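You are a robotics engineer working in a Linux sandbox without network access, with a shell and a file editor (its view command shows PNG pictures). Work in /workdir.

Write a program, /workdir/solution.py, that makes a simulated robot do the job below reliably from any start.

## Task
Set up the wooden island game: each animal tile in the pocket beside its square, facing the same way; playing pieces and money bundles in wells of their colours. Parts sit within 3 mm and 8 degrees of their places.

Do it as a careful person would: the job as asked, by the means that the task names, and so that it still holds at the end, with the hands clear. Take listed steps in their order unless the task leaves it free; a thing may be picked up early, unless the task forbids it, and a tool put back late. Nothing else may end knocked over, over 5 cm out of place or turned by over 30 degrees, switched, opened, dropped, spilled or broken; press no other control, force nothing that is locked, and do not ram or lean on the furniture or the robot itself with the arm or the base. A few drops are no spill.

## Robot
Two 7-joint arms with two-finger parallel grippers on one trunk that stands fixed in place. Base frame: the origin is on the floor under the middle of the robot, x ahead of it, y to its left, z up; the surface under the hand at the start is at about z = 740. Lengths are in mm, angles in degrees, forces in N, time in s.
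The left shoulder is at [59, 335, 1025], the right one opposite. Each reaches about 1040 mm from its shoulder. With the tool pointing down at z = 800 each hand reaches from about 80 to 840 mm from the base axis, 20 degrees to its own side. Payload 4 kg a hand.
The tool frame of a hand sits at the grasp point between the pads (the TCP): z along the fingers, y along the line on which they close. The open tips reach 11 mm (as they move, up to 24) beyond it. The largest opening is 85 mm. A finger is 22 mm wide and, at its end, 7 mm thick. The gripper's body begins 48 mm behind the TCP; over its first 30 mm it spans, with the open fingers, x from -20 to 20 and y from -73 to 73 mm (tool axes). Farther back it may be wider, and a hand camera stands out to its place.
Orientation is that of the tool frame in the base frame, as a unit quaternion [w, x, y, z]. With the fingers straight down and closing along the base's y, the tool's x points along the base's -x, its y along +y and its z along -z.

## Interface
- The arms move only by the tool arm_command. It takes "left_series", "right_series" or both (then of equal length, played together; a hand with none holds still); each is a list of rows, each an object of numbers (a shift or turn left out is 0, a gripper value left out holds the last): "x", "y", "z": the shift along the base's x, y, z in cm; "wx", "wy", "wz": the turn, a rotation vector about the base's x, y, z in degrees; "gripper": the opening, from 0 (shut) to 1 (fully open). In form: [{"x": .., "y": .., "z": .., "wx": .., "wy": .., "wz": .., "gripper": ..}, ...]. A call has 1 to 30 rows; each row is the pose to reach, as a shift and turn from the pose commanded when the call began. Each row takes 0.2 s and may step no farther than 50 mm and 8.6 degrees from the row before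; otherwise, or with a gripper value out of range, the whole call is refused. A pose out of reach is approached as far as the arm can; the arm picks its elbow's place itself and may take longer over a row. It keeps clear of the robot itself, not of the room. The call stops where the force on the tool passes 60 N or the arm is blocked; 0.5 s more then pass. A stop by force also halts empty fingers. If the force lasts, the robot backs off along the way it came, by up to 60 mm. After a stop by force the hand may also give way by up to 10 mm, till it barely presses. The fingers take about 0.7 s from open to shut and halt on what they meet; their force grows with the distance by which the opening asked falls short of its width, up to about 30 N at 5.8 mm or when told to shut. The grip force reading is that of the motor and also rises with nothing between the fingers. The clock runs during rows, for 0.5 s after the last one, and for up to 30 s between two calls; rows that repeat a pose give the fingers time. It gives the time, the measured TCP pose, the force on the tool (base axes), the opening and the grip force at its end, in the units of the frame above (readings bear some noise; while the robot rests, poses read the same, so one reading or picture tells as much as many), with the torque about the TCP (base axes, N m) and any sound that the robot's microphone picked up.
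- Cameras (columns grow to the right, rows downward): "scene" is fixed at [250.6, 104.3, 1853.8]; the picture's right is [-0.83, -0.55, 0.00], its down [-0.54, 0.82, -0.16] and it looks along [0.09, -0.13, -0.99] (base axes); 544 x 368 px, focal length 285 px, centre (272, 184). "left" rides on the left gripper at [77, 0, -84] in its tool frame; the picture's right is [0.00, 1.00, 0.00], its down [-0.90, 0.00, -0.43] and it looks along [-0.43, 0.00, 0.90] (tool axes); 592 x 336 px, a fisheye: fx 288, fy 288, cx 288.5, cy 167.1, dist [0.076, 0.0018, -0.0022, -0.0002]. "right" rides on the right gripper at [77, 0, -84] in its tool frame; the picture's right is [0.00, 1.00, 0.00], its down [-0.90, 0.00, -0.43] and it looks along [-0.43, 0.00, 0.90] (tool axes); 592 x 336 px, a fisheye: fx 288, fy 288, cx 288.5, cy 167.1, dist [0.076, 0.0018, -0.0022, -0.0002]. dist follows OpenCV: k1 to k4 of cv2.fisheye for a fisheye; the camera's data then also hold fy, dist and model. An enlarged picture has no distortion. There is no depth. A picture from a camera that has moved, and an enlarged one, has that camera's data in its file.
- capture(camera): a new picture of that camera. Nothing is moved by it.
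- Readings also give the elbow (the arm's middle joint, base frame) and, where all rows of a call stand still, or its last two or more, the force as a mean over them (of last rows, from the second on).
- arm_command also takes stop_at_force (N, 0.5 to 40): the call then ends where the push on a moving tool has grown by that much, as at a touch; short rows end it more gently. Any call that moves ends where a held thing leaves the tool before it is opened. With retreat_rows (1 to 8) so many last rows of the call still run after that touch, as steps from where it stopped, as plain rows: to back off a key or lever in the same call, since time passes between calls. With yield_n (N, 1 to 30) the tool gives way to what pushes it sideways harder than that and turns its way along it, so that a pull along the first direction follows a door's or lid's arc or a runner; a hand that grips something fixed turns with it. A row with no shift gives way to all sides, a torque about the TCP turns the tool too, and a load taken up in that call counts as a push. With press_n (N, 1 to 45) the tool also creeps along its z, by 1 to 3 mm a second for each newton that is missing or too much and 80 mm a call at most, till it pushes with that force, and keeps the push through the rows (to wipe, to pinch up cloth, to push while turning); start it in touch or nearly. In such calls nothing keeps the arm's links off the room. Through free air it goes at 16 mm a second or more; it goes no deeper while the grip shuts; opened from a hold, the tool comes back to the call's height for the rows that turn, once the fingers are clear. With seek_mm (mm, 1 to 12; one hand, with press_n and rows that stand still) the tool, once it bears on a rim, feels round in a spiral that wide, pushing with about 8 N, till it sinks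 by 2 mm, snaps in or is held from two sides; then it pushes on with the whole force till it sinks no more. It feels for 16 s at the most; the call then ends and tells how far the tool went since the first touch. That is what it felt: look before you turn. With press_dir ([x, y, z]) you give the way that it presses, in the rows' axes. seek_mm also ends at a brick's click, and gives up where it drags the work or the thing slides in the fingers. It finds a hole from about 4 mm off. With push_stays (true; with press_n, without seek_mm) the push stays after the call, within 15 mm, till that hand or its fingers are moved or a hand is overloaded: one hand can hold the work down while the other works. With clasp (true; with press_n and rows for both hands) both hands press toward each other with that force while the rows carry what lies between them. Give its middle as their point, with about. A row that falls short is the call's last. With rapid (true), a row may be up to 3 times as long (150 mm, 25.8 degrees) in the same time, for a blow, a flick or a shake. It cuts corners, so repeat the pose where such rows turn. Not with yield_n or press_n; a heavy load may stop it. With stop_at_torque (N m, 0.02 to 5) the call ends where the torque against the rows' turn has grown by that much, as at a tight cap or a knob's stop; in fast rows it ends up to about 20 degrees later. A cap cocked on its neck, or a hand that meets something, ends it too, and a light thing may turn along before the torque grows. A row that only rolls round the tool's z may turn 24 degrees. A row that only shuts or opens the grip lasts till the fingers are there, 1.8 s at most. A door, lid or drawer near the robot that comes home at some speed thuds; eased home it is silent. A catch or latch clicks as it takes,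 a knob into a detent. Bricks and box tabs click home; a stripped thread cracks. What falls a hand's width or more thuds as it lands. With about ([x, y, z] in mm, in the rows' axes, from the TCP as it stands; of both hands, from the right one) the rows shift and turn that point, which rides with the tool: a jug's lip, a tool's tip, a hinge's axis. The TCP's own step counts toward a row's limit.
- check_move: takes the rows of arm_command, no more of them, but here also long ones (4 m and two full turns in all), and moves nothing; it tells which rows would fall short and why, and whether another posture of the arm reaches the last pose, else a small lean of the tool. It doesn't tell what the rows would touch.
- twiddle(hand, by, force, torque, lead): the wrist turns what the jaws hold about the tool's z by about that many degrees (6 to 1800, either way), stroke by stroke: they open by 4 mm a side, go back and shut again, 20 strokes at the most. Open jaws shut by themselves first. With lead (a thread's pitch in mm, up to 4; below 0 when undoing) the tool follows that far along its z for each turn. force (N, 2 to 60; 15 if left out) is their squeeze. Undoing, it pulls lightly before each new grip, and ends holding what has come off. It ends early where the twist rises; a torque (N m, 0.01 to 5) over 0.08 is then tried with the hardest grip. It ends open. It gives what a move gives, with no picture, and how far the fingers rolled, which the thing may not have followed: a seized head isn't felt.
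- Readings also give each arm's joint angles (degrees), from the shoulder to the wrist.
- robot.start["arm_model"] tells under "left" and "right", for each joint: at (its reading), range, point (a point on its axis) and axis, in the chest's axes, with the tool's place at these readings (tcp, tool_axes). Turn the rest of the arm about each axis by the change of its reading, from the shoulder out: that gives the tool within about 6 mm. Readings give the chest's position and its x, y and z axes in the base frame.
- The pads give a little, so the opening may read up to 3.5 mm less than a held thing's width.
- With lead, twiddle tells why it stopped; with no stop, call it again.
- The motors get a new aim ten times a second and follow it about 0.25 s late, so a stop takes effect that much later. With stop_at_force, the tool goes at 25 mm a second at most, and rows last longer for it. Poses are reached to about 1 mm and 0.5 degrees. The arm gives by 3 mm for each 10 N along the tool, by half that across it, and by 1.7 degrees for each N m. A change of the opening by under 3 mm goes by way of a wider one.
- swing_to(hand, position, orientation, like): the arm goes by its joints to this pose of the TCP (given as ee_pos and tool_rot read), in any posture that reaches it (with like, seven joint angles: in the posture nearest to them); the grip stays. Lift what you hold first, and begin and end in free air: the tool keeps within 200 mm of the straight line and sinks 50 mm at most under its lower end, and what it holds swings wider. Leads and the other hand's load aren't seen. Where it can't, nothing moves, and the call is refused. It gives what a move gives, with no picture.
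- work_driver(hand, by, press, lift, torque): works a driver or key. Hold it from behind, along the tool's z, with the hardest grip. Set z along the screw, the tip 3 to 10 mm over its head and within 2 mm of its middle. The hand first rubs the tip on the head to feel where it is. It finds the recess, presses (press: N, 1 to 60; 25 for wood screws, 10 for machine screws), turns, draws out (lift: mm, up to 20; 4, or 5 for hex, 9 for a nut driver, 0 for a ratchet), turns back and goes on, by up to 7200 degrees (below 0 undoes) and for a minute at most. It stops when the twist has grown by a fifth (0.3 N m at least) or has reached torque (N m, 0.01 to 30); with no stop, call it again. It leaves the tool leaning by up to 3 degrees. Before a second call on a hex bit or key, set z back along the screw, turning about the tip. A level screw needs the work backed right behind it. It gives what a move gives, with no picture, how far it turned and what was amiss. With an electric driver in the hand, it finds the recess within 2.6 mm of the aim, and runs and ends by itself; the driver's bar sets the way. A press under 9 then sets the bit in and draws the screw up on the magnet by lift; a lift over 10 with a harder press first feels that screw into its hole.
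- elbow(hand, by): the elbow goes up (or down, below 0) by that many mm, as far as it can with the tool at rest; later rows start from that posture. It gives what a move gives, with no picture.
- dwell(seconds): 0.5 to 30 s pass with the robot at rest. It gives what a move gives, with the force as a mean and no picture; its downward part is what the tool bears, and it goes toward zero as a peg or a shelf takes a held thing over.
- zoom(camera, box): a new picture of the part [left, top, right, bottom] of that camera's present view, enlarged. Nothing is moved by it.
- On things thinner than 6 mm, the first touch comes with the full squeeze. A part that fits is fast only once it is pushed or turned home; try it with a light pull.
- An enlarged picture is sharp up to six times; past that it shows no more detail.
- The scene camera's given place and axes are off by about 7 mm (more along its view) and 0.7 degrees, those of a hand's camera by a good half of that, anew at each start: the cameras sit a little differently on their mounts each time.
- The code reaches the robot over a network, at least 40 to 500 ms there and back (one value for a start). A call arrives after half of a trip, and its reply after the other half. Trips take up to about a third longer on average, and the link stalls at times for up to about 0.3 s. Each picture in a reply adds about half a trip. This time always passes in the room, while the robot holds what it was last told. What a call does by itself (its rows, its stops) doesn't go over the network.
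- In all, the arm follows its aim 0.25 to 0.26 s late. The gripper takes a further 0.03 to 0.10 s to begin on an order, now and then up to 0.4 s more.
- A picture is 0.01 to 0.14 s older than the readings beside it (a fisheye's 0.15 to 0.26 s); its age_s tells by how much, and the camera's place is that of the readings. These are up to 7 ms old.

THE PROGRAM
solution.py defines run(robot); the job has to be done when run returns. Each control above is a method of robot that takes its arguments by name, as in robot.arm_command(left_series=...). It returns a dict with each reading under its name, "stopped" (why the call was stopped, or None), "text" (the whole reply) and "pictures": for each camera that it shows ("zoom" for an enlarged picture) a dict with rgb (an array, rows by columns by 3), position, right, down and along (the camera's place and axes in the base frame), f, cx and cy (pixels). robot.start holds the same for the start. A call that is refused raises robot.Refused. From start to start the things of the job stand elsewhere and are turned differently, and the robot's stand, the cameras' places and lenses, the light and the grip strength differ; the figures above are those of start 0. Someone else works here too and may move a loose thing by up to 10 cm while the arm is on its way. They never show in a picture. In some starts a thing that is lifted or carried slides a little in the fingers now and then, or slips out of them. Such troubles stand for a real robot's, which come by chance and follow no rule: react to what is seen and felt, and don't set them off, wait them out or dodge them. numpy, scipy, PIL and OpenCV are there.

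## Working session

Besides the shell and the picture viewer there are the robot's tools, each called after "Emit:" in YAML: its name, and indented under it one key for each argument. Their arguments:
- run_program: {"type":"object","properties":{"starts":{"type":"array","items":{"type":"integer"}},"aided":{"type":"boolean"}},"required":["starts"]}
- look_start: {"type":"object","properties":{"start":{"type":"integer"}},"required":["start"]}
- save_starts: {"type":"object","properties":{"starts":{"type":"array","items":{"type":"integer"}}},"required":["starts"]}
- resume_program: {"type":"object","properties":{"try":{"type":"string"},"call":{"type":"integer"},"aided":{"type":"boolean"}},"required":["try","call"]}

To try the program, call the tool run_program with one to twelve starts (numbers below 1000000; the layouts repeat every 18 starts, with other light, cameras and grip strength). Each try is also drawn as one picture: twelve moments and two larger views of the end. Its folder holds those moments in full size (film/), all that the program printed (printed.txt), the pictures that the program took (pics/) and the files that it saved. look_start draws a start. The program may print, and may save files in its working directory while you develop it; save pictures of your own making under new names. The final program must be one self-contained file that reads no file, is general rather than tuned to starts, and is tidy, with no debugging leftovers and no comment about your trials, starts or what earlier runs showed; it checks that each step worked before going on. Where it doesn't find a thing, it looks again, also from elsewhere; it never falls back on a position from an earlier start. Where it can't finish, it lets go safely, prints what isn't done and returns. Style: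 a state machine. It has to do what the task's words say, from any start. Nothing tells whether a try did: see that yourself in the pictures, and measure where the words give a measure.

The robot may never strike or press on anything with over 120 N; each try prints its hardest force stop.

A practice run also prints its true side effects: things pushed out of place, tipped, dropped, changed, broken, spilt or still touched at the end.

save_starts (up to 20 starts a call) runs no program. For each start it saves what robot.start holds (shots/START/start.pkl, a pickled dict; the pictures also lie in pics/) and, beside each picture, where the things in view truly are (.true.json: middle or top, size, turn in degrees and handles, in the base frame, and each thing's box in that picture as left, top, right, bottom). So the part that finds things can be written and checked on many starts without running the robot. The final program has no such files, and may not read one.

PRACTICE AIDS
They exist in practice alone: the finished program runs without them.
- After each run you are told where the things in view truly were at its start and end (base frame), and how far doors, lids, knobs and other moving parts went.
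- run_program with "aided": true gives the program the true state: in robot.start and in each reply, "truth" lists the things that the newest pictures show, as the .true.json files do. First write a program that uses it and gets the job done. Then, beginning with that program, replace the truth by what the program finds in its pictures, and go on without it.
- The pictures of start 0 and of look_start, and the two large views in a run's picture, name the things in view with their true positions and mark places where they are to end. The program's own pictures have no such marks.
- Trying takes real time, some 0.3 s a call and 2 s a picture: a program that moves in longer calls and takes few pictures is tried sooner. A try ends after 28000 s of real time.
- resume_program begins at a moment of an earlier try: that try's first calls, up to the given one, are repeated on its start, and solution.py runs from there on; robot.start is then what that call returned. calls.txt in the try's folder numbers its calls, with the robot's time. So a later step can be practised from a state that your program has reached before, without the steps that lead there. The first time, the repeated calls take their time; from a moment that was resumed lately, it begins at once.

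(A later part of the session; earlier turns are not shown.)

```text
truly, at the start (base frame, mm): pink moth tile middle [425.0, 321.0, 755.0], turned -94.0 degrees; purple squid tile middle [404.0, -361.0, 755.0], turned -83.0 degrees; blue whale tile middle [250.0, 228.0, 755.0], turned -94.0 degrees; green turtle tile middle [330.0, -357.0, 755.0], turned 88.0 degrees; orange carp tile middle [345.0, 243.0, 755.0], turned -90.0 degrees; grey heron tile middle [265.0, -303.0, 755.0], turned -89.0 degrees; yellow fish tile middle [495.0, -381.0, 755.0], turned -1.0 degrees; teal starfish tile middle [278.0, 317.0, 755.0], turned 85.0 degrees; red beetle tile middle [394.0, -479.0, 746.0], turned 108.0 degrees; beige crab tile middle [425.0, 243.0, 755.0], turned -93.0 degrees; brown snail tile middle [424.0, 424.0, 746.0], turned -41.0 degrees; black hen tile middle [237.0, -431.0, 753.0], turned 27.0 degrees; red playing piece middle [607.0, -199.0, 760.0], turned 93.0 degrees; yellow playing piece middle [610.0, 137.0, 760.0], turned -5.0 degrees; green playing piece middle [699.0, -153.0, 760.0], turned -45.0 degrees; blue playing piece middle [601.0, 86.0, 760.0], turned -112.0 degrees
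truly, at the end (base frame, mm): pink moth tile middle [288.0, 148.0, 758.0], turned -90.0 degrees; purple squid tile middle [288.0, 86.0, 758.0], turned -90.0 degrees; blue whale tile middle [288.0, 24.0, 758.0], turned -90.0 degrees; green turtle tile middle [288.0, -38.0, 758.0], turned -90.0 degrees; orange carp tile middle [288.0, -100.0, 758.0], turned -90.0 degrees; grey heron tile middle [414.0, -215.0, 758.0], turned 0.0 degrees; yellow fish tile middle [538.0, -208.0, 758.0], turned 90.0 degrees; teal starfish tile middle [538.0, -146.0, 758.0], turned 90.0 degrees; red beetle tile middle [539.0, -84.0, 758.0], turned 90.0 degrees; beige crab tile middle [538.0, -22.0, 758.0], turned 90.0 degrees; brown snail tile middle [538.0, 40.0, 758.0], turned 90.0 degrees; black hen tile middle [413.0, 155.0, 758.0], turned 180.0 degrees; red playing piece middle [329.0, -171.0, 772.0], turned 102.0 degrees; yellow playing piece middle [328.0, -215.0, 772.0], turned -23.0 degrees; green playing piece middle [285.0, -171.0, 772.0], turned -45.0 degrees; blue playing piece middle [284.0, -215.0, 772.0], turned 105.0 degrees
': 2, 'purple money bundle': 2, 'blue money bundle': 2} real 2176
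........................................................................................................................................................................................................
........................................................................................................................................................................................................
........................................................................................................................................................................................................
........................................................................................................................................................................................................
........................................................................................................................................................................................................
........................................................................................................................................................................................................
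........................................................................................................................................................................................................
........................................................................................................................................................................................................
........................................................................................................................................................................................................
........................................................................................................................................................................................................
........................................................................................................................................................................................................
........................................................................................................................................................................................................
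1265.8 END done 20 []

start 314: the program ran to its end; ended at 1481 s after 746 calls; force stops 0; side effects: none; picture: runs/015_start314/film.png
truly, at the start (base frame, mm): pink moth tile middle [409.0, 570.0, 746.0], turned -81.0 degrees; purple squid tile middle [478.0, -168.0, 755.0], turned -147.0 degrees; blue whale tile middle [247.0, 389.0, 755.0], turned 2.0 degrees; green turtle tile middle [345.0, -153.0, 755.0], turned -87.0 degrees; orange carp tile middle [345.0, 393.0, 755.0], turned -90.0 degrees; grey heron tile middle [265.0, -153.0, 755.0], turned -89.0 degrees; yellow fish tile middle [439.0, -360.0, 746.0], turned 115.0 degrees; teal starfish tile middle [229.0, 463.0, 755.0], turned 3.0 degrees; red beetle tile middle [293.0, -361.0, 746.0], turned 0.0 degrees; beige crab tile middle [425.0, 393.0, 755.0], turned -93.0 degrees; brown snail tile middle [296.0, 569.0, 746.0], turned -94.0 degrees; black hen tile middle [233.0, -232.0, 755.0], turned -56.0 degrees; red playing piece middle [582.0, -132.0, 769.0], turned 180.0 degrees; yellow playing piece middle [631.0, 388.0, 748.0], turned -89.0 degrees; green playing piece middle [454.0, -262.0, 769.0], turned -81.0 degrees; blue playing piece middle [684.0, 469.0, 760.0], turned 60.0 degrees
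truly, at the end (base frame, mm): pink moth tile middle [288.0, 298.0, 758.0], turned -90.0 degrees; purple squid tile middle [288.0, 236.0, 758.0], turned -90.0 degrees; blue whale tile middle [288.0, 174.0, 758.0], turned -90.0 degrees; green turtle tile middle [288.0, 112.0, 758.0], turned -90.0 degrees; orange carp tile middle [288.0, 50.0, 758.0], turned -90.0 degrees; grey heron tile middle [414.0, -65.0, 758.0], turned 0.0 degrees; yellow fish tile middle [538.0, -58.0, 758.0], turned 90.0 degrees; teal starfish tile middle [538.0, 3.0, 758.0], turned 90.0 degrees; red beetle tile middle [538.0, 66.0, 758.0], turned 90.0 degrees; beige crab tile middle [539.0, 128.0, 758.0], turned 90.0 degrees; brown snail tile middle [539.0, 190.0, 758.0], turned 90.0 degrees; black hen tile middle [413.0, 304.0, 758.0], turned -180.0 degrees; red playing piece middle [328.0, -21.0, 772.0], turned -47.0 degrees; yellow playing piece middle [328.0, -66.0, 772.0], turned -75.0 degrees; green playing piece middle [285.0, -21.0, 772.0], turned -165.0 degrees; blue playing piece middle [284.0, -66.0, 772.0], turned 59.0 degrees
le': 2, 'pink money bundle': 2, 'blue money bundle': 3} real 2479
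........................................................................................................................................................................................................
........................................................................................................................................................................................................
........................................................................................................................................................................................................
........................................................................................................................................................................................................
........................................................................................................................................................................................................
........................................................................................................................................................................................................
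........................................................................................................................................................................................................
........................................................................................................................................................................................................
........................................................................................................................................................................................................
........................................................................................................................................................................................................
........................................................................................................................................................................................................
........................................................................................................................................................................................................
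1481.2 END done 20 []

start 316: the program ran to its end; ended at 1406 s after 709 calls; force stops 0; side effects: none; picture: runs/015_start316/film.png
truly, at the start (base frame, mm): pink moth tile middle [422.0, 303.0, 755.0], turned -74.0 degrees; purple squid tile middle [425.0, -303.0, 755.0], turned -88.0 degrees; blue whale tile middle [251.0, 238.0, 755.0], turned -9.0 degrees; green turtle tile middle [345.0, -303.0, 755.0], turned -87.0 degrees; orange carp tile middle [345.0, 243.0, 755.0], turned -90.0 degrees; grey heron tile middle [265.0, -303.0, 755.0], turned -89.0 degrees; yellow fish tile middle [502.0, -321.0, 755.0], turned 63.0 degrees; teal starfish tile middle [231.0, 379.0, 752.0], turned -167.0 degrees; red beetle tile middle [345.0, -381.0, 755.0], turned -92.0 degrees; beige crab tile middle [425.0, 243.0, 755.0], turned -93.0 degrees; brown snail tile middle [408.0, 428.0, 746.0], turned -115.0 degrees; black hen tile middle [252.0, -491.0, 746.0], turned 131.0 degrees; red playing piece middle [653.0, -69.0, 760.0], turned -3.0 degrees; yellow playing piece middle [676.0, 285.0, 760.0], turned 104.0 degrees; green playing piece middle [581.0, -393.0, 769.0], turned 158.0 degrees; blue playing piece middle [634.0, 312.0, 760.0], turned -134.0 degrees
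truly, at the end (base frame, mm): pink moth tile middle [288.0, 148.0, 758.0], turned -90.0 degrees; purple squid tile middle [288.0, 86.0, 758.0], turned -90.0 degrees; blue whale tile middle [288.0, 24.0, 758.0], turned -90.0 degrees; green turtle tile middle [288.0, -38.0, 758.0], turned -90.0 degrees; orange carp tile middle [289.0, -100.0, 758.0], turned -90.0 degrees; grey heron tile middle [413.0, -215.0, 758.0], turned 0.0 degrees; yellow fish tile middle [538.0, -207.0, 758.0], turned 90.0 degrees; teal starfish tile middle [538.0, -146.0, 758.0], turned 90.0 degrees; red beetle tile middle [538.0, -84.0, 758.0], turned 90.0 degrees; beige crab tile middle [538.0, -22.0, 758.0], turned 90.0 degrees; brown snail tile middle [538.0, 40.0, 758.0], turned 90.0 degrees; black hen tile middle [412.0, 155.0, 758.0], turned 180.0 degrees; red playing piece middle [328.0, -171.0, 772.0], turned -4.0 degrees; yellow playing piece middle [327.0, -215.0, 772.0], turned 74.0 degrees; green playing piece middle [284.0, -171.0, 772.0], turned 75.0 degrees; blue playing piece middle [284.0, -215.0, 772.0], turned -135.0 degrees
': 2, 'purple money bundle': 2, 'blue money bundle': 2} real 2413
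........................................................................................................................................................................................................
........................................................................................................................................................................................................
........................................................................................................................................................................................................
........................................................................................................................................................................................................
........................................................................................................................................................................................................
........................................................................................................................................................................................................
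........................................................................................................................................................................................................
........................................................................................................................................................................................................
........................................................................................................................................................................................................
........................................................................................................................................................................................................
........................................................................................................................................................................................................
........................................................................................................................................................................................................
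1405.8 END done 20 []
```

```bash
cd /workdir; ls; cut -c1-160 runs/015_start304/printed.txt | awk '/DROP|NOT SEATED|STOP|MISS|TEXT|END|SEARCH|NONE|RELAY|CHECK|RECOVER|FIND_|SET_ASIDE|REFUSED|REVIEW|CRASH|STOCK|Not done/' | tail -80
```

```text
dev
mk.sh
pics
runs
shots
solution.py
src
src_011
src_012
src_013
src_014
src_015
start0
 121.4 TAKE_STOCK None try None #54 real 217
 121.4    STOCK missing [] bad []
 379.0    MISS teal starfish tile [-0.5 0.2 2.9 0.1 -0.1 -0.1]
 406.0    track beige crab tile NONE
 406.0 FIND_AGAIN beige crab tile try 1 #183 real 925
 520.0 DROP pink moth tile [404.4 504.9 785.7]
 526.8 RECOVER pink moth tile try 1 #237 real 1102
 548.0 FIND_AGAIN pink moth tile try 1 #246 real 1155
 592.3 SEARCH pink moth tile try 1 #256 real 1225
 678.1    NOT SEATED pink moth tile err [-112.5 -254.5 12.6]
 703.1    NOT SEATED pink moth tile err [-111.9 -254.6 12.6]
 959.9 SEARCH pink moth tile try 3 #362 real 1856
1115.6    NOT SEATED pink moth tile err [-112.3 -254.4 12.6]
1198.5 DROP blue playing piece [339.7 -3.9 799.6]
1205.1 RECOVER blue playing piece try 1 #420 real 2277
1211.3    NOT SEATED blue playing piece err [-56.8 -50.2 8.6]
1211.3    plan left head 0 pitch 65 [-19.0 -0.1 1.2] w 18.0 gap 31.0 cost 4.1 RELAY (410.0 -150.0 769.6 yaw -90.0 tilt 0.0) 0.9s
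1224.7    plan left head -0 pitch 65 [-19.0 0.1 1.2] w 18.0 gap 31.0 cost 3.4 RELAY (335.0 -300.0 760.6 yaw -90.0 tilt 0.0) 2.3s
1352.3 DROP green playing piece [350.3 -249.5 827.5]
1359.2 RECOVER green playing piece try 1 #493 real 2490
1366.9    plan right head 225 pitch -0 [-16.1 0.0 0.0] w 41.0 gap 54.0 cost 1.5 RELAY (410.0 -150.0 758.1 yaw 174.6 tilt 90.0) 0.3s
1379.3    plan right head 225 pitch -0 [-16.1 -0.1 0.0] w 41.0 gap 54.0 cost 0.7 RELAY (410.0 -150.0 758.1 yaw -6.6 tilt 90.0) 0.6s
1403.9    plan right head 0 pitch 65 [-19.0 -0.0 1.2] w 18.0 gap 31.0 cost 3.9 RELAY (635.0 -200.0 760.6 yaw 0.0 tilt 0.0) 1.5s
1413.5    plan right head 0 pitch 65 [-19.0 -0.0 1.2] w 18.0 gap 31.0 cost 3.1 RELAY (635.0 -200.0 760.6 yaw 0.0 tilt 0.0) 1.0s
1503.3 DROP red playing piece [495.5 -29.4 799.6]
1509.0 RECOVER red playing piece try 1 #564 real 2691
1515.1    NOT SEATED red playing piece err [-163.3 19.8 8.6]
1515.1    plan right head 220 pitch -0 [-21.2 2.2 0.0] w 41.0 gap 54.0 cost 8.7 RELAY (410.0 -150.0 758.1 yaw 38.8 tilt 90.0) 0.7s
1530.9    plan right head 220 pitch -0 [-21.2 2.2 0.0] w 41.0 gap 54.0 cost 5.2 RELAY (410.0 -150.0 758.1 yaw 166.6 tilt 90.0) 0.7s
1553.1    plan right head 0 pitch 65 [-19.0 -0.0 1.2] w 18.0 gap 31.0 cost 4.7 RELAY (635.0 -200.0 760.6 yaw 0.0 tilt 0.0) 4.8s
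1566.6    plan right head 0 pitch 65 [-19.0 -0.0 1.2] w 18.0 gap 31.0 cost 3.9 RELAY (635.0 -200.0 760.6 yaw 0.0 tilt 0.0) 3.7s
1637.1 SEARCH pink moth tile try 5 #620 real 2866
1725.8    NOT SEATED pink moth tile err [-112.1 -254.5 12.6]
1782.7    NOT SEATED pink moth tile err [-112.7 -254.1 12.6]
1862.6    MISS blue money bundle [0.2 -0.1 2.8 0.1 0.0 -0.3]
1894.1 DROP pink money bundle [453.8 172.1 793.1]
1902.8 RECOVER pink money bundle try 1 #703 real 3266
1911.5    NOT SEATED pink money bundle 
1976.5 DROP green money bundle [426.5 -205.8 787.1]
1981.5 RECOVER green money bundle try 1 #742 real 3375
2042.7 DROP purple money bundle [433.4 122.1 790.2]
2049.2 RECOVER purple money bundle try 1 #777 real 3474
2055.2    NOT SEATED purple money bundle 
2093.6 SEARCH pink moth tile try 7 #799 real 3545
2218.6    NOT SEATED pink moth tile err [-112.4 -254.1 12.6]
2234.2    NOT SEATED pink moth tile err [-113.3 -253.8 12.6]
2258.6 SEARCH pink moth tile try 9 #846 real 3814
2326.3    NOT SEATED pink moth tile err [-112.7 -254.2 12.6]
2456.5 REVIEW pink moth tile try 10 #892 real 4116
2491.0    NOT SEATED pink money bundle 
Not done: the pink moth tile was not seen in its place.
2526.1 END done 19 tries {'pink moth tile': 10, 'beige crab tile': 2, 'blue playing piece': 2.5, 'green playing piece': 3.0, 'red playing piece': 3.0, 'green mo
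2526.1 END done 19 ['pink moth tile']
```

```bash
cd /workdir; wc -l src/*; cat src/f_job.py
```

```text
  231 src/a_model.py
  440 src/b_vision.py
  279 src/c_find.py
  187 src/d_arm.py
  397 src/e_plan.py
  422 src/f_job.py
 1956 total
# ---------------------------------------------------------------------------------- the job

class GiveUp(Exception):
    """The job cannot go on."""


class Job:
    """The state machine: each state does one step, checks it and returns the next state."""
    TRIES, PROBES, REVIEWS = 10, 10, 3

    def __init__(self, robot):
        self.robot = robot
        self.arms = [Arm(robot, "right"), Arm(robot, "left")]
        self.arm = self.table = self.name = self.move = None
        self.held = None  # the pose of the held part in the tool's frame
        self.origin = None  # where the held part was picked up
        self.views, self.parked, self.done = [], set(), set()
        self.touches = []  # the tool's poses where the held part did not go into its recess
        self.tries = dict.fromkeys(PLACES, 0)
        self.doubts = {name: [] for name in PLACES}
        self.searches = self.reviews = self.detours = 0
        self.stopping = False

    def run(self):
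        state = self.survey
        while state:
            try:
                state = state()
            except (GiveUp, self.robot.Refused) as trouble:
                print("Stopped:", trouble)
                state, self.stopping = None if self.stopping else self.finish, True
        for name in PLACES:
            if name not in self.done:
                print(f"Not done: the {name} was not seen in its place.")

    # Getting about

    @property
    def level(self):
        return self.table.level if self.table else TABLE_GUESS

    @property
    def carried(self):
        return self.arm.pose @ self.held

    def rise(self, arm):
        return arm.aim[2, 3] > self.level + 150 or arm.move(arm.above(arm.aim, self.level + 160))

    def park(self, arm):
        if arm not in self.parked and self.rise(arm):
            side = -arm.mirror[1]
            if any(arm.swing(shift(x, 520 * side, self.level + 280) @ hand_pose(30 * side)) for x in (350, 420)):
                self.parked.add(arm)
        return arm in self.parked

    def way_to(self, arm, end, margin):
        """Rows up, across and down to a pose, no higher than is needed; None if out of reach."""
        start, points = arm.aim, hand_points(round(arm.gap))
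        spin = arm.spin(raised(start, 30), raised(end, 30))
        if spin is None:
            return None
        if self.held is not None:
            points = np.vstack([points, apply(self.held, box_surface(*corners_of(self.name)[[0, -1]], 8.0))])
        if any(name not in self.table.parts for name in names_of("piece")):
            margin += SIZE["piece"][2]
        relief = self.table.relief(but=self.name if self.held is not None else None).widened(10)
        z = margin + max(pose[2, 3] - relief.clearance(pose, points) for pose in [start] + steps(start, end, 12, spin))
        up, over = arm.above(start, z), arm.above(end, z)
        return steps(start, up, 25) + [up] + steps(up, over, 45, spin) + [over] + steps(over, end, 20) + [end]

    def go(self, arm, pose):
        """Bring an empty hand to a pose, with the other one out of the way; tells whether it got there."""
        joints, strain = arm.posture(pose)
        if strain == np.inf or not all(self.park(other) for other in self.arms if other is not arm):
            return False
        self.arm = arm
        self.parked.discard(arm)
        if self.table and np.abs(joints - arm.joints).max() < 30:
            way = self.way_to(arm, pose, 12)
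            if way and arm.follow(way, FULL_GAP):
                return True
        high = arm.above(pose, self.level + 160)
        return (self.rise(arm) and arm.swing(high)
                and (np.allclose(high, pose) and arm.gap > 80 or arm.move(pose, FULL_GAP, rest=1)))

    def look_at(self, point, distance, headings=(0,), pitches=(25, 12, 40, 0), radius=None, arm=None):
        """A view of a point from the first of the viewpoints that an arm gets to, or None."""
        nearest = sorted(self.arms, key=lambda other: flat_distance(other.shoulder, point) - 150 * (other is self.arm))
        for arm in [arm] if arm else nearest:
            for pose in arm.viewpoints(point, distance, headings, pitches)[:3]:
                if self.go(arm, pose):
                    return arm.look(point if radius else None, radius)
        return None

    def sees_part(self, view, harder=True):
        """Note where this view shows parts; tells whether the present one is among them."""
        parts, found = self.table.parts, self.table.find(view, self.name if harder else None)
        for name, fit in found.items():
            near = name not in parts or flat_distance(parts[name][:3, 3], fit.pose[:3, 3]) < 120
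            if name not in self.done and (near or name == self.name or kind_of(name) != "piece"):
                parts[name] = fit.pose
        return self.name in found

    def sees_seated(self, view):
        """Whether the view shows the present part in its seat; if so, it is done."""
        if self.table.seated(view, self.name):
            self.table.parts[self.name] = self.table.seat(self.name)
            self.done.add(self.name)
        return self.name in self.done

    def finds_again(self, view):
        """Whether the view shows the missing part, loose or fallen into its seat."""
        seat = apply(self.table.seat(self.name), corners_of(self.name))
        return view.shows(seat) > 0.99 and self.sees_seated(view) or self.sees_part(view)

    def lost_hold(self):
        return self.arm.gap < self.move.grip.width - SQUEEZE + 2.5

    # The states: taking stock

    def survey(self):
        """Photograph the whole table from above."""
        for arm in self.arms:
            side = -arm.mirror[1]
            for x, y in ((290, 330), (290, 530), (650, 530), (650, 180), (290, 130)):
                pitches = (25, 12, 40) if x > 400 else (18, 12, 0)
                view = self.look_at((x, y * side, self.level), 410, (20 * side * self.searches,), pitches, arm=arm)
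                if view:
                    self.views.append((arm, view))
        return self.calibrate

    def calibrate(self):
        """Find the board, and on its print the cameras' places and colour casts."""
        views = [view for _, view in self.views]
        score, board = spot_board(views, shift(500, 0, self.level + BOARD[2]), (1000, 1300), range(-180, 180, 4))
        cameras = {arm: score > 0.15 and self.sightings(arm, board) for arm in self.arms[::-1]}
        if not all(cameras.values()):
            self.searches += 1
            if self.searches > 2:
                raise GiveUp("the cameras could not be calibrated on the board")
            self.views.clear()
            return self.survey
        results = [calibrate(sightings)[:2] for sightings in cameras.values()]
        board = results[0][1] @ twist(untwist(inverse(results[0][1]) @ results[1][1]) / 2)
        for (arm, sightings), (mount, seen) in zip(cameras.items(), results):
            arm.allow_for(Errors(board @ inverse(seen), mount, white_of(sightings, seen)))
            self.views += [(arm, view) for view, _ in sightings]
        for arm, view in self.views:
            view.correct(arm.errors)
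        self.table = Table(board, [view for _, view in self.views])
        return self.take_stock

    def sightings(self, arm, board):
        """Views of the board from several sides that agree with each other, with their fits; or None."""
        side, sightings = -arm.mirror[1], []
        for heading, pitch, distance in ((-95, 10, 250), (-20, 42, 270), (50, 8, 230), (0, 20, 300), (-60, 30, 300)):
            view = self.look_at(board[:3, 3] + [0, 40 * side, 0], distance,
                                [(heading + more) * side for more in (0, -15, 15)], (pitch, pitch + 8), 260, arm)
            fit = view and fit_board(view, spot_board([view], board, (640, 640), (-3, 0, 3))[1], loose=True)
            if fit:
                sightings.append((view, fit))
            if len(sightings) >= 3 and calibrate(sightings)[2] < 0.7:
                return sightings
        return None

    def take_stock(self):
        """Find the parts in the pictures taken so far."""
        best = {}
        for _, view in self.views:
            for name, fit in self.table.find(view).items():
                merit = fit.support * fit.seen * view.scale_at(fit.pose[:3, 3]) ** 0.2
                if merit > best.get(name, 0.0):
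                    best[name], self.table.parts[name] = merit, fit.pose
        self.views.clear()
        return self.choose

    def choose(self):
        """Take the next part: what lies loose on the board, then tiles, pieces and bundles, the nearest first."""
        def rank(name):
            pose, delay = self.table.parts.get(name), max(self.tries[name] - 3, 0)
            if pose is None:
                return list(SIZE).index(kind_of(name)) + delay, np.inf
            way = flat_distance(pose[:3, 3], self.arm.pose[:3, 3]) + flat_distance(pose[:3, 3], self.arm.shoulder)
            return (-1 if self.table.on_board(pose) else list(SIZE).index(kind_of(name))) + delay, way

        waiting = [name for name in PLACES if name not in self.done and self.tries[name] < self.TRIES]
        if not waiting:
            return self.review
        self.name = min(waiting, key=rank)
        self.tries[self.name] += 1
        return self.approach if self.name in self.table.parts else self.search

    def find_again(self):
        """Look around the place where the part was last known."""
        point = np.r_[self.table.parts.pop(self.name)[:2, 3], self.level + 20]
        for distance, headings in ((230, (heading_of(self.arm.aim), 0, 40, -40)), (290, (70, -70, 110, -110)),
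                                   (180, (0, 180, 140, -140))):
            view = self.look_at(point, distance, headings, (12, 25, 0, 40), 0.65 * distance)
            if view and self.finds_again(view):
                return self.choose
        return self.search

    def search(self):
        """Look over the table for a part that is missing, from new viewpoints each time."""
        self.searches += 1
        middle = self.table.board[:2, 3] + 60 * ring(5)[2 * self.searches % 5]
        headings = np.roll([0, 50, -50], self.searches)
        for index, y in enumerate(np.array([450, 225, 0, -225, -450]) * -self.arm.mirror[1]):
            for x in (-120, 80, 280)[::-1 if index % 2 else 1]:
                view = self.look_at(np.r_[middle + (x, y), self.level], 330, headings)
                if view:
                    self.table.faces = read_squares([view], self.table.board) | self.table.faces
                    if self.finds_again(view):
                        return self.choose
        self.tries[self.name] += 1
        return self.choose

    # The states: moving one part

    def approach(self):
        """Hover over the part, look closely, and settle on the move."""
        table, name = self.table, self.name
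        for _ in range(4):
            pose = table.parts[name]
            move = Planner(table, self.arms, name, self.doubts[name]).plan()
            if not move:
                self.tries[name] = max(self.tries[name], 4)
                return self.find_again
            tool = pose @ move.grip.tool
            hover = raised(tool, 55)
            hover = move.arm.above(hover, hover[2, 3] + 14 - table.relief().widened(8).clearance(hover, hand_points(85)))
            if not self.go(move.arm, hover):
                self.doubts[name].append((move.arm, tool, 10.0))
                continue
            view = move.arm.look(pose[:3, 3], 95)
            if flat_distance(pose[:3, 3], table.seat(name)[:3, 3]) < 15 and self.sees_seated(view):
                return self.choose
            if not self.sees_part(view, harder=kind_of(name) == "piece"):
                fit = table.track(view, name, pose)
                if not fit:
                    return self.find_again
                table.parts[name] = fit.pose
            self.move = Planner(table, [move.arm], name, self.doubts[name]).plan()
            if self.move and move.arm.hovers_over(table.parts[name] @ self.move.grip.tool):
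                return self.grip
        return self.choose

    def grip(self):
        """Go down around the part, close on it and check its width."""
        arm, move, pose = self.arm, self.move, self.table.parts[self.name]
        tool = pose @ move.grip.tool
        ready, hover = shift(*(size_of(self.name)[2] + 6) * approach_of(tool)) @ tool, arm.aim
        down = arm.move(ready, move.gap, 20, rest=3) and arm.move(arm.allowing(tool), length=4, rest=1, stop_at_force=4)
        if down:
            if np.linalg.norm(arm.pose[:3, 3] - tool[:3, 3]) > 1.2:
                arm.move(arm.allowing(tool), rest=1, stop_at_force=4)
            arm.set_gap(move.grip.width - SQUEEZE)
            if -4.5 < arm.gap - move.grip.width < 2.5:
                self.held, self.touches, self.detours = inverse(arm.pose) @ pose, [], 0
                self.held[1, 3], self.origin = 0.0, pose[:3, 3]
                return self.carry
        gone = down and self.lost_hold()
        if not gone:
            self.doubts[self.name].append((arm, tool, 1.0))
        arm.set_gap(move.gap)
        arm.follow(steps(arm.aim, ready) + steps(ready, hover))
        return self.find_again if gone else self.choose

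    def carry(self):
        """Bring the part to just over its goal."""
        arm = self.arm
        end = raised(self.move.goal @ inverse(self.held), 20)
        way = self.way_to(arm, end, 14)
        if way and arm.can_follow(way):
            arrived = arm.follow(way)
        else:
            arrived = (self.rise(arm) and not self.lost_hold() and arm.swing(arm.above(end, self.level + 160))
                       and not self.lost_hold() and arm.move(end, length=25, rest=1))
        self.table.parts[self.name] = self.carried
        if self.lost_hold():
            return self.recover
        if arrived:
            return self.align
        self.detours += 1
        return self.carry if self.detours < 2 else self.set_aside

    def align(self):
        """Measure the part in the fingers against the board."""
        table, name = self.table, self.name
        view = self.arm.look(self.carried[:3, 3], 85)
        if self.lost_hold():
            return self.recover
        fit = table.track_held(view, name, self.carried)
        if fit:
            self.held = inverse(self.arm.pose) @ fit.pose
        if self.move.final:
            if not fit and name in table.faces:
                return self.set_aside
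            board = table.sight_board(view, solids_of(name, self.carried, 2.0))
            if not board:
                return self.find_board
            self.move.goal = board.pose @ seat_on_board(name)
        if kind_of(name) == "piece":
            self.move.goal = self.move.goal @ turn(z=untwist(inverse(self.move.goal) @ self.carried)[5])
        return self.insert if self.move.final else self.set_down

    def find_board(self):
        """The board does not show where it was: look for it from higher up."""
        arm, table = self.arm, self.table
        self.detours += 1
        if self.detours > 3 or not arm.move(arm.above(arm.aim, self.level + 130 + 40 * self.detours)):
            return self.recover if self.lost_hold() else self.set_aside
        before = table.board
        if table.sight_board(arm.look(table.board[:3, 3], 300), solids_of(self.name, self.carried, 2.0), afar=True):
            self.move.goal = table.board @ inverse(before) @ self.move.goal
            return self.carry
        return self.find_board

    def insert(self):
        """Lower the part gently, and tell by the depth whether it went into its recess."""
        arm, goal = self.arm, self.move.goal
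        offsets = [(tool @ self.held - goal)[:3, 3] for tool in self.touches]
        rim = max([RECESS] + [offset[2] for offset in offsets])
        probe = next_probe([offset[:2] for offset in offsets if offset[2] > rim - RECESS / 2])
        over = shift(*probe, rim + 5) @ goal @ inverse(self.held)
        if not arm.swing(over, keep_posture=True) and not arm.move(over, length=10, rest=2):
            return self.recover if self.lost_hold() else self.set_aside
        arm.move(raised(arm.aim, -RECESS - 11), length=1.0, stop_at_force=3)
        self.table.parts[self.name] = self.carried
        if self.lost_hold():
            return self.recover
        if self.carried[2, 3] - goal[2, 3] < rim - RECESS / 2:
            return self.release
        self.touches.append(arm.pose)
        arm.move(raised(arm.aim, 12), length=6, rest=1)
        return self.align if len(self.touches) < self.PROBES else self.set_aside

    def set_aside(self):
        """The part cannot go to its goal as it is held: choose a free spot, or else what lies below."""
        self.move.final = False
        self.doubts[self.name].append((self.arm, self.arm.pose, 1.0))
        move = self.detours < 6 and Planner(self.table, [self.arm], self.name, []).aside(self.move, self.carried)
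        self.detours += 3
        if move:
            self.move = move
            return self.carry
        return self.put_below

    def put_below(self):
        """Make what lies right below the part its goal."""
        drop = self.table.relief(but=self.name).clearance(self.carried, corners_of(self.name))
        self.move.goal, self.move.final = raised(self.carried, -drop), False
        return self.set_down

    def set_down(self):
        """Lower the part until it rests."""
        arm = self.arm
        end = self.move.goal @ inverse(self.held)
        if arm.move(raised(end, 8), length=20, rest=1):
            arm.move(arm.allowing(raised(end, -12)), length=1.0, stop_at_force=2.5)
        self.tries[self.name] -= 0.5
        return self.release

    def release(self):
        """Let go and draw back."""
        arm = self.arm
        self.table.parts[self.name], self.held = self.move.goal, None
        arm.set_gap(self.move.grip.width + 2 * LET_GO)
        arm.move(raised(arm.aim, size_of(self.name)[2] + 8), length=10)
        if self.stopping:
            return self.finish
        return self.inspect if self.move.final else self.choose

    def inspect(self):
        """See that the part sits in its recess."""
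        self.arm.move(raised(self.arm.aim, 18), FULL_GAP, 6)
        self.sees_seated(self.arm.look(self.table.seat(self.name)[:3, 3], 80))
        return self.choose

    def recover(self):
        """The part has left the fingers: lift and open them, then look back along the way it came."""
        pose = self.table.parts[self.name] = self.carried
        self.held, way = None, (self.origin - pose[:3, 3])[:2]
        self.arm.move(self.arm.above(self.arm.aim, self.level + 110))
        self.arm.set_gap(FULL_GAP)
        for back in np.arange(50, np.linalg.norm(way) + 130, 150):
            point = np.r_[pose[:2, 3] + min(back, np.linalg.norm(way)) * unit(way), self.level + 20]
            view = self.look_at(point, 250, (heading_of(self.arm.aim), 0, 40, -40), (12, 25, 0, 40), 160)
            if view and self.finds_again(view):
                return self.choose
        return self.find_again

    # The states: the end

    def review(self):
        """Look over the board once more; a part that is not seen in its seat is taken up again."""
        table, unseen = self.table, set(self.done)
        self.reviews += 1
        side = -self.arm.mirror[1]
        for name in sorted(unseen, key=lambda name: -side * table.seat(name)[1, 3]):
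            for distance, headings in ((185, (0, 40, -40)), (150, (90, -90)), (150, (-40, 40, 0))):
                view = name in unseen and self.look_at(table.seat(name)[:3, 3], distance, headings, (0, 12, 25), 0.65 * distance)
                if view and (table.sight_board(view) or table.sight_board(view, afar=True)):
                    unseen -= {other for other in unseen if view.shows(apply(table.seat(other), corners_of(other))) > 0.99
                               and table.seated(view, other)}
        self.done -= unseen
        for name in unseen:
            self.tries[name] = min(self.tries[name], 3)
        return self.choose if unseen and self.reviews < self.REVIEWS else self.finish

    def finish(self):
        """Put down what is held and take the hands clear."""
        self.stopping = True
        if self.held is not None:
            return self.put_below
        for arm in self.arms:
            self.park(arm)
        return None


def run(robot):
    Job(robot).run()
```

```bash
cd /workdir; cut -c1-170 runs/015_start304/printed.txt | awk '$1>505 && $1<720' | head -80; cat dev/lg.py; cat dev/v.py
```

```text
 506.4    swing True left [447.9 583.2 900.1] off [-0.4 0.5 -0.1]
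 507.9    rows 3 True  off [0.9 -1.2 -0.4] gap 84.7 F [0.3 -0.8 0.7]
 509.2    view 43 left f 483 j [-33.5 32.5 9.6 112.7 -35.0 29.6 -102.1]
 509.2    found pink moth tile (449.2 583.7 746.7 yaw -96.7 tilt 0.2) 0.97 1.00 err [-1.8 0.7 0.7]
 509.2    found blue playing piece (446.8 475.7 769.6 yaw 0.0 tilt 0.0) 0.70 0.33 err [-175.2 171.7 9.6]
 509.2    plan left head 270 pitch -15 [0.0 -1.6 20.5] w 54.0 gap 67.0 cost 5.2 final 0.5s
 509.2 GRIP pink moth tile try 1 #229 real 1080
 515.5    rows 5 True  off [0.4 0.1 0.8] gap 66.9 F [-0.5 0.3 -0.7]
 517.5    rows 6 True guard off [0.1 -1.4 0.4] gap 66.9 F [0.1 -0.1 -0.9]
 518.6    rows 2 True guard off [0.2 -0.5 0.4] gap 66.9 F [0.0 -0.1 0.0]
 520.0    rows 1 True  off [0.1 -0.7 0.5] gap 54.3 F [0.4 -0.2 -1.4]
 520.0 DROP pink moth tile [404.4 504.9 785.7]
 525.4    rows 1 True  off [-0.6 0.1 -0.7] gap 68.0 F [0.0 0.8 1.3]
 526.8    rows 1 True  off [-0.8 -0.3 -0.9] gap 45.0 F [0.2 0.1 0.6]
 526.8 RECOVER pink moth tile try 1 #237 real 1102
 527.8    rows 1 True  off [0.2 -0.3 -0.8] gap 45.0 F [0.3 0.5 -0.6]
 529.2    rows 1 True  off [0.2 0.0 -0.9] gap 84.5 F [0.6 0.0 1.2]
 530.4    rows 2 True  off [-1.0 -0.4 1.6] gap 85.1 F [0.1 -0.5 0.7]
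 532.7    swing True left [408.4 513.5 905.0] off [0.2 -0.2 0.4]
 533.9    view 44 left f 431 j [-33.3 18.2 -15.7 116.2 21.8 40.8 -66.7]
 533.9    found blue money bundle (431.2 461.1 757.1 yaw 4.3 tilt 0.0) 1.00 1.00 
 546.7    rows 7 True  off [-1.3 1.4 0.0] gap 85.1 F [0.3 0.3 -0.6]
 548.0    view 45 left f 430 j [-38.3 25.3 -14.0 104.7 20.7 43.8 -57.6]
 548.0    found blue money bundle (430.9 461.2 757.1 yaw 4.3 tilt 0.0) 1.00 1.00 
 548.0 FIND_AGAIN pink moth tile try 1 #246 real 1155
 561.4    rows 9 True  off [-1.0 0.4 -0.6] gap 85.1 F [0.0 -0.2 0.1]
 562.6    view 46 left f 421 j [-25.0 15.8 -12.7 125.1 23.7 35.1 -75.4]
 562.6    found blue money bundle (431.2 460.8 757.1 yaw 4.4 tilt 0.0) 1.00 1.00 
 573.2    rows 7 True  off [-0.3 -0.4 -0.3] gap 85.0 F [-0.4 1.2 0.6]
 574.4    view 47 left f 422 j [-28.4 10.2 -14.0 117.9 17.1 46.6 -66.3]
 574.4    found black hen tile (412.2 306.1 760.5 yaw -89.9 tilt 0.1) 0.99 1.00 err [-0.8 2.1 2.5]
 574.4    found blue money bundle (431.2 461.0 757.1 yaw 4.3 tilt 0.0) 1.00 1.00 
 589.7    swing True left [367.4 469.7 900.1] off [-0.1 -0.0 0.5]
 591.0    rows 3 True  off [0.1 -0.8 0.5] gap 85.3 F [-0.6 0.7 -0.4]
 592.3    view 48 left f 425 j [-46.4 21.1 -20.5 133.3 5.7 16.3 22.6]
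 592.3    found blue money bundle (431.0 461.1 757.1 yaw 4.3 tilt 0.0) 0.98 1.00 
 592.3 SEARCH pink moth tile try 1 #256 real 1225
 600.7    rows 2 True  off [-0.4 -0.2 -1.3] gap 85.3 F [0.1 -0.4 0.0]
 605.6    swing True left [201.3 570.6 961.4] off [-0.5 0.0 0.0]
 606.9    view 49 left f 417 j [-88.2 0.2 -0.9 130.1 -31.7 53.0 107.7]
 606.9    found blue money bundle (430.8 460.9 757.1 yaw 4.3 tilt 0.0) 1.00 1.00 
 619.9    swing True left [412.6 594.6 961.4] off [0.3 -0.4 -0.1]
 621.2    view 50 left f 417 j [-69.1 28.1 -22.8 94.1 -15.9 64.5 105.9]
 621.2    found black hen tile (411.7 306.9 760.4 yaw -89.9 tilt 0.2) 0.99 1.00 err [-1.3 2.9 2.4]
 621.2    found pink money bundle (602.3 470.8 754.0 yaw -175.6 tilt 12.9) 1.00 1.00 
 621.2    found blue money bundle (430.5 461.6 757.1 yaw 4.3 tilt 0.0) 1.00 1.00 
 633.5    swing True left [612.6 594.6 961.4] off [-0.2 -0.3 -0.3]
 634.8    view 51 left f 417 j [-46.0 45.5 -17.9 61.1 -12.7 72.5 87.4]
 634.8    found pink money bundle (601.4 471.8 755.1 yaw -175.4 tilt 12.5) 1.00 1.00 
 634.8    found blue playing piece (621.1 304.8 760.6 yaw -0.0 tilt 0.0) 0.80 1.00 err [-0.9 0.8 0.6]
 649.4    rows 11 True  off [1.5 0.2 -2.0] gap 85.2 F [-0.1 0.8 -0.1]
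 650.6    view 52 left f 417 j [-28.7 32.2 -19.2 86.8 -15.5 52.1 72.0]
 650.6    found brown snail tile (537.4 191.6 759.2 yaw 179.9 tilt 0.4) 1.00 1.00 err [-0.6 1.6 1.2]
 650.6    found pink money bundle (602.3 471.6 756.5 yaw -175.6 tilt 13.2) 1.00 0.70 
 650.6    found blue playing piece (622.0 304.3 760.6 yaw -0.0 tilt 0.0) 0.75 1.00 err [-0.0 0.3 0.6]
 650.6    found yellow playing piece (621.0 31.6 760.6 yaw -0.0 tilt 0.0) 0.89 0.85 err [-1.0 0.6 0.6]
 650.6    found red playing piece (664.5 -35.9 760.6 yaw 0.0 tilt 0.0) 0.91 0.41 err [-0.5 0.1 0.6]
 662.2    swing True left [412.6 369.6 961.4] off [-0.4 0.4 0.6]
 663.5    view 53 left f 417 j [-54.1 10.2 -30.1 120.3 -26.4 47.0 92.4]
 663.5    found brown snail tile (536.5 191.3 759.6 yaw 179.9 tilt 0.3) 1.00 1.00 err [-1.5 1.3 1.6]
 663.5    found beige crab tile (537.0 128.1 758.6 yaw 179.9 tilt 0.1) 1.00 1.00 err [-1.0 1.1 0.6]
 663.5    found black hen tile (412.4 305.3 760.2 yaw -90.0 tilt 1.8) 0.99 1.00 err [-0.6 1.3 2.2]
 663.5    found blue money bundle (431.4 461.2 757.1 yaw 4.3 tilt 0.0) 1.00 0.86 
 663.5    found blue playing piece (622.1 303.7 760.6 yaw -0.0 tilt 0.0) 0.84 1.00 err [0.1 -0.3 0.6]
 676.9    rows 9 True  off [-1.2 0.3 -1.7] gap 85.2 F [-0.4 -0.1 0.9]
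 678.1    view 54 left f 417 j [-57.3 -17.7 -25.7 136.9 -22.7 59.7 94.3]
 678.1    boardfit (412.2 119.3 756.1 yaw -0.1 tilt 0.0) 1.00 1.00 341
 678.1    NOT SEATED pink moth tile err [-112.5 -254.5 12.6]
 678.1    found green turtle tile (286.8 112.6 759.6 yaw -0.2 tilt 0.2) 0.99 1.00 err [-1.2 -0.4 1.6]
 678.1    found blue whale tile (287.1 173.5 759.6 yaw -0.0 tilt 0.4) 0.99 1.00 err [-0.9 -0.5 1.6]
 678.1    found black hen tile (412.2 303.9 759.8 yaw -89.9 tilt 0.4) 0.99 1.00 err [-0.8 -0.1 1.8]
 701.9    swing True left [201.3 120.6 961.4] off [-0.1 -0.1 0.0]
 703.1    view 55 left f 417 j [79.3 -4.3 -7.0 134.3 31.5 52.5 -106.2]
 703.1    boardfit (412.9 119.3 756.1 yaw -0.1 tilt 0.0) 0.99 0.98 1008
 703.1    NOT SEATED pink moth tile err [-111.9 -254.6 12.6]
 703.1    found green turtle tile (286.9 112.0 761.2 yaw -0.4 tilt 1.2) 0.99 1.00 err [-1.1 -1.0 3.2]
 703.1    found blue whale tile (287.6 173.1 759.5 yaw 0.0 tilt 1.3) 0.99 1.00 err [-0.4 -0.9 1.5]
 703.1    found orange carp tile (288.0 49.4 759.2 yaw 0.1 tilt 1.3) 1.00 1.00 err [-0.0 -0.6 1.2]
 703.1    found black hen tile (412.3 303.0 760.4 yaw -89.8 tilt 0.3) 0.99 1.00 err [-0.7 -1.0 2.4]
 703.1    found grey heron tile (412.2 -64.5 760.0 yaw 89.7 tilt 0.3) 0.98 1.00 err [-0.8 0.5 2.0]
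import sys, pickle, subprocess, os, types
import numpy as np, cv2
np.set_printoptions(precision=2, suppress=True, linewidth=200)
src = ''.join(open('/workdir/src/'+f).read() for f in sorted(os.listdir('/workdir/src')) if f.endswith('.py'))
open('/tmp/prog.py','w').write(src)
sys.path.insert(0,'/tmp')
from prog import *
import prog
class Log:
    def __init__(s, run):
        import glob
        s.dir = glob.glob('/workdir/runs/%03d_*' % run)[0] if isinstance(run,int) else run
        s.d = pickle.load(open(s.dir+'/log.pkl','rb')); s.recs = s.d['views']
    def view(s, i):
        r = s.recs[i]; g = r['given']
        pic = dict(right=g[:3,0], down=g[:3,1], along=g[:3,2], position=g[:3,3], rgb=cv2.imdecode(r['jpg'],1), f=r['f'], cx=r['centre'][0]+.5, cy=r['centre'][1]+.5)
        c = s.d['cal'][r['side']]; c = (np.eye(4),)*(3-len(c)) + tuple(c)
        v = View(pic, r.get('given_tool', r['tool']), r['gap'], Errors(*c)); v.rec = r
        return v
    def table(s, i=None):
        t = Table.__new__(Table); vars(t).update(s.d['table'])
        if i is not None:
            t.parts = dict(s.recs[i]['parts'])
            if s.recs[i].get('board') is not None: t.board = s.recs[i]['board']
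        t.ground = t.map_ground()
        return t
def P(P): return '(%.1f %.1f %.1f yaw %.1f tilt %.1f)' % (*P[:3, 3], bearing(P[:3, 0]), angle_between(P[:3, 2], UP))
def img(v, label=None):
    im = np.ascontiguousarray(np.uint8(np.clip(v.rgb,0,255))[..., ::-1])
    if label is not None: cv2.putText(im, str(label), (8,26), 0, 0.8, (0,0,0), 4); cv2.putText(im, str(label), (8,26), 0, 0.8, (255,255,255), 2)
    return im
def dots(im, v, pts, c=(0,0,255), r=1):
    for p in v.project(pts): cv2.circle(im, tuple(np.int32(p*16).tolist()), r*16, c, -1, cv2.LINE_AA, 4)
    return im
def sheet(ims, path, cols=3, w=None):
    if w: ims = [cv2.resize(i, (w, int(i.shape[0]*w/i.shape[1])), interpolation=cv2.INTER_AREA) for i in ims]
    H = max(i.shape[0] for i in ims); W = max(i.shape[1] for i in ims)
    out = np.zeros((H*((len(ims)+cols-1)//cols), W*cols, 3), np.uint8)
    for k,i in enumerate(ims): out[k//cols*H:k//cols*H+i.shape[0], k%cols*W:k%cols*W+i.shape[1]] = i
    cv2.imwrite(path, out)
import sys; sys.path.insert(0,'/workdir/dev')
from lg import *
ims=[]
for a in sys.argv[3:]:
    run,ix=a.split(':'); L=Log('runs/'+run)
    ims+=[img(L.view(int(i)),run[4:]+' '+i) for i in ix.split(',')]
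sheet(ims,'pics/s1.png',int(sys.argv[1]),int(sys.argv[2]))
```

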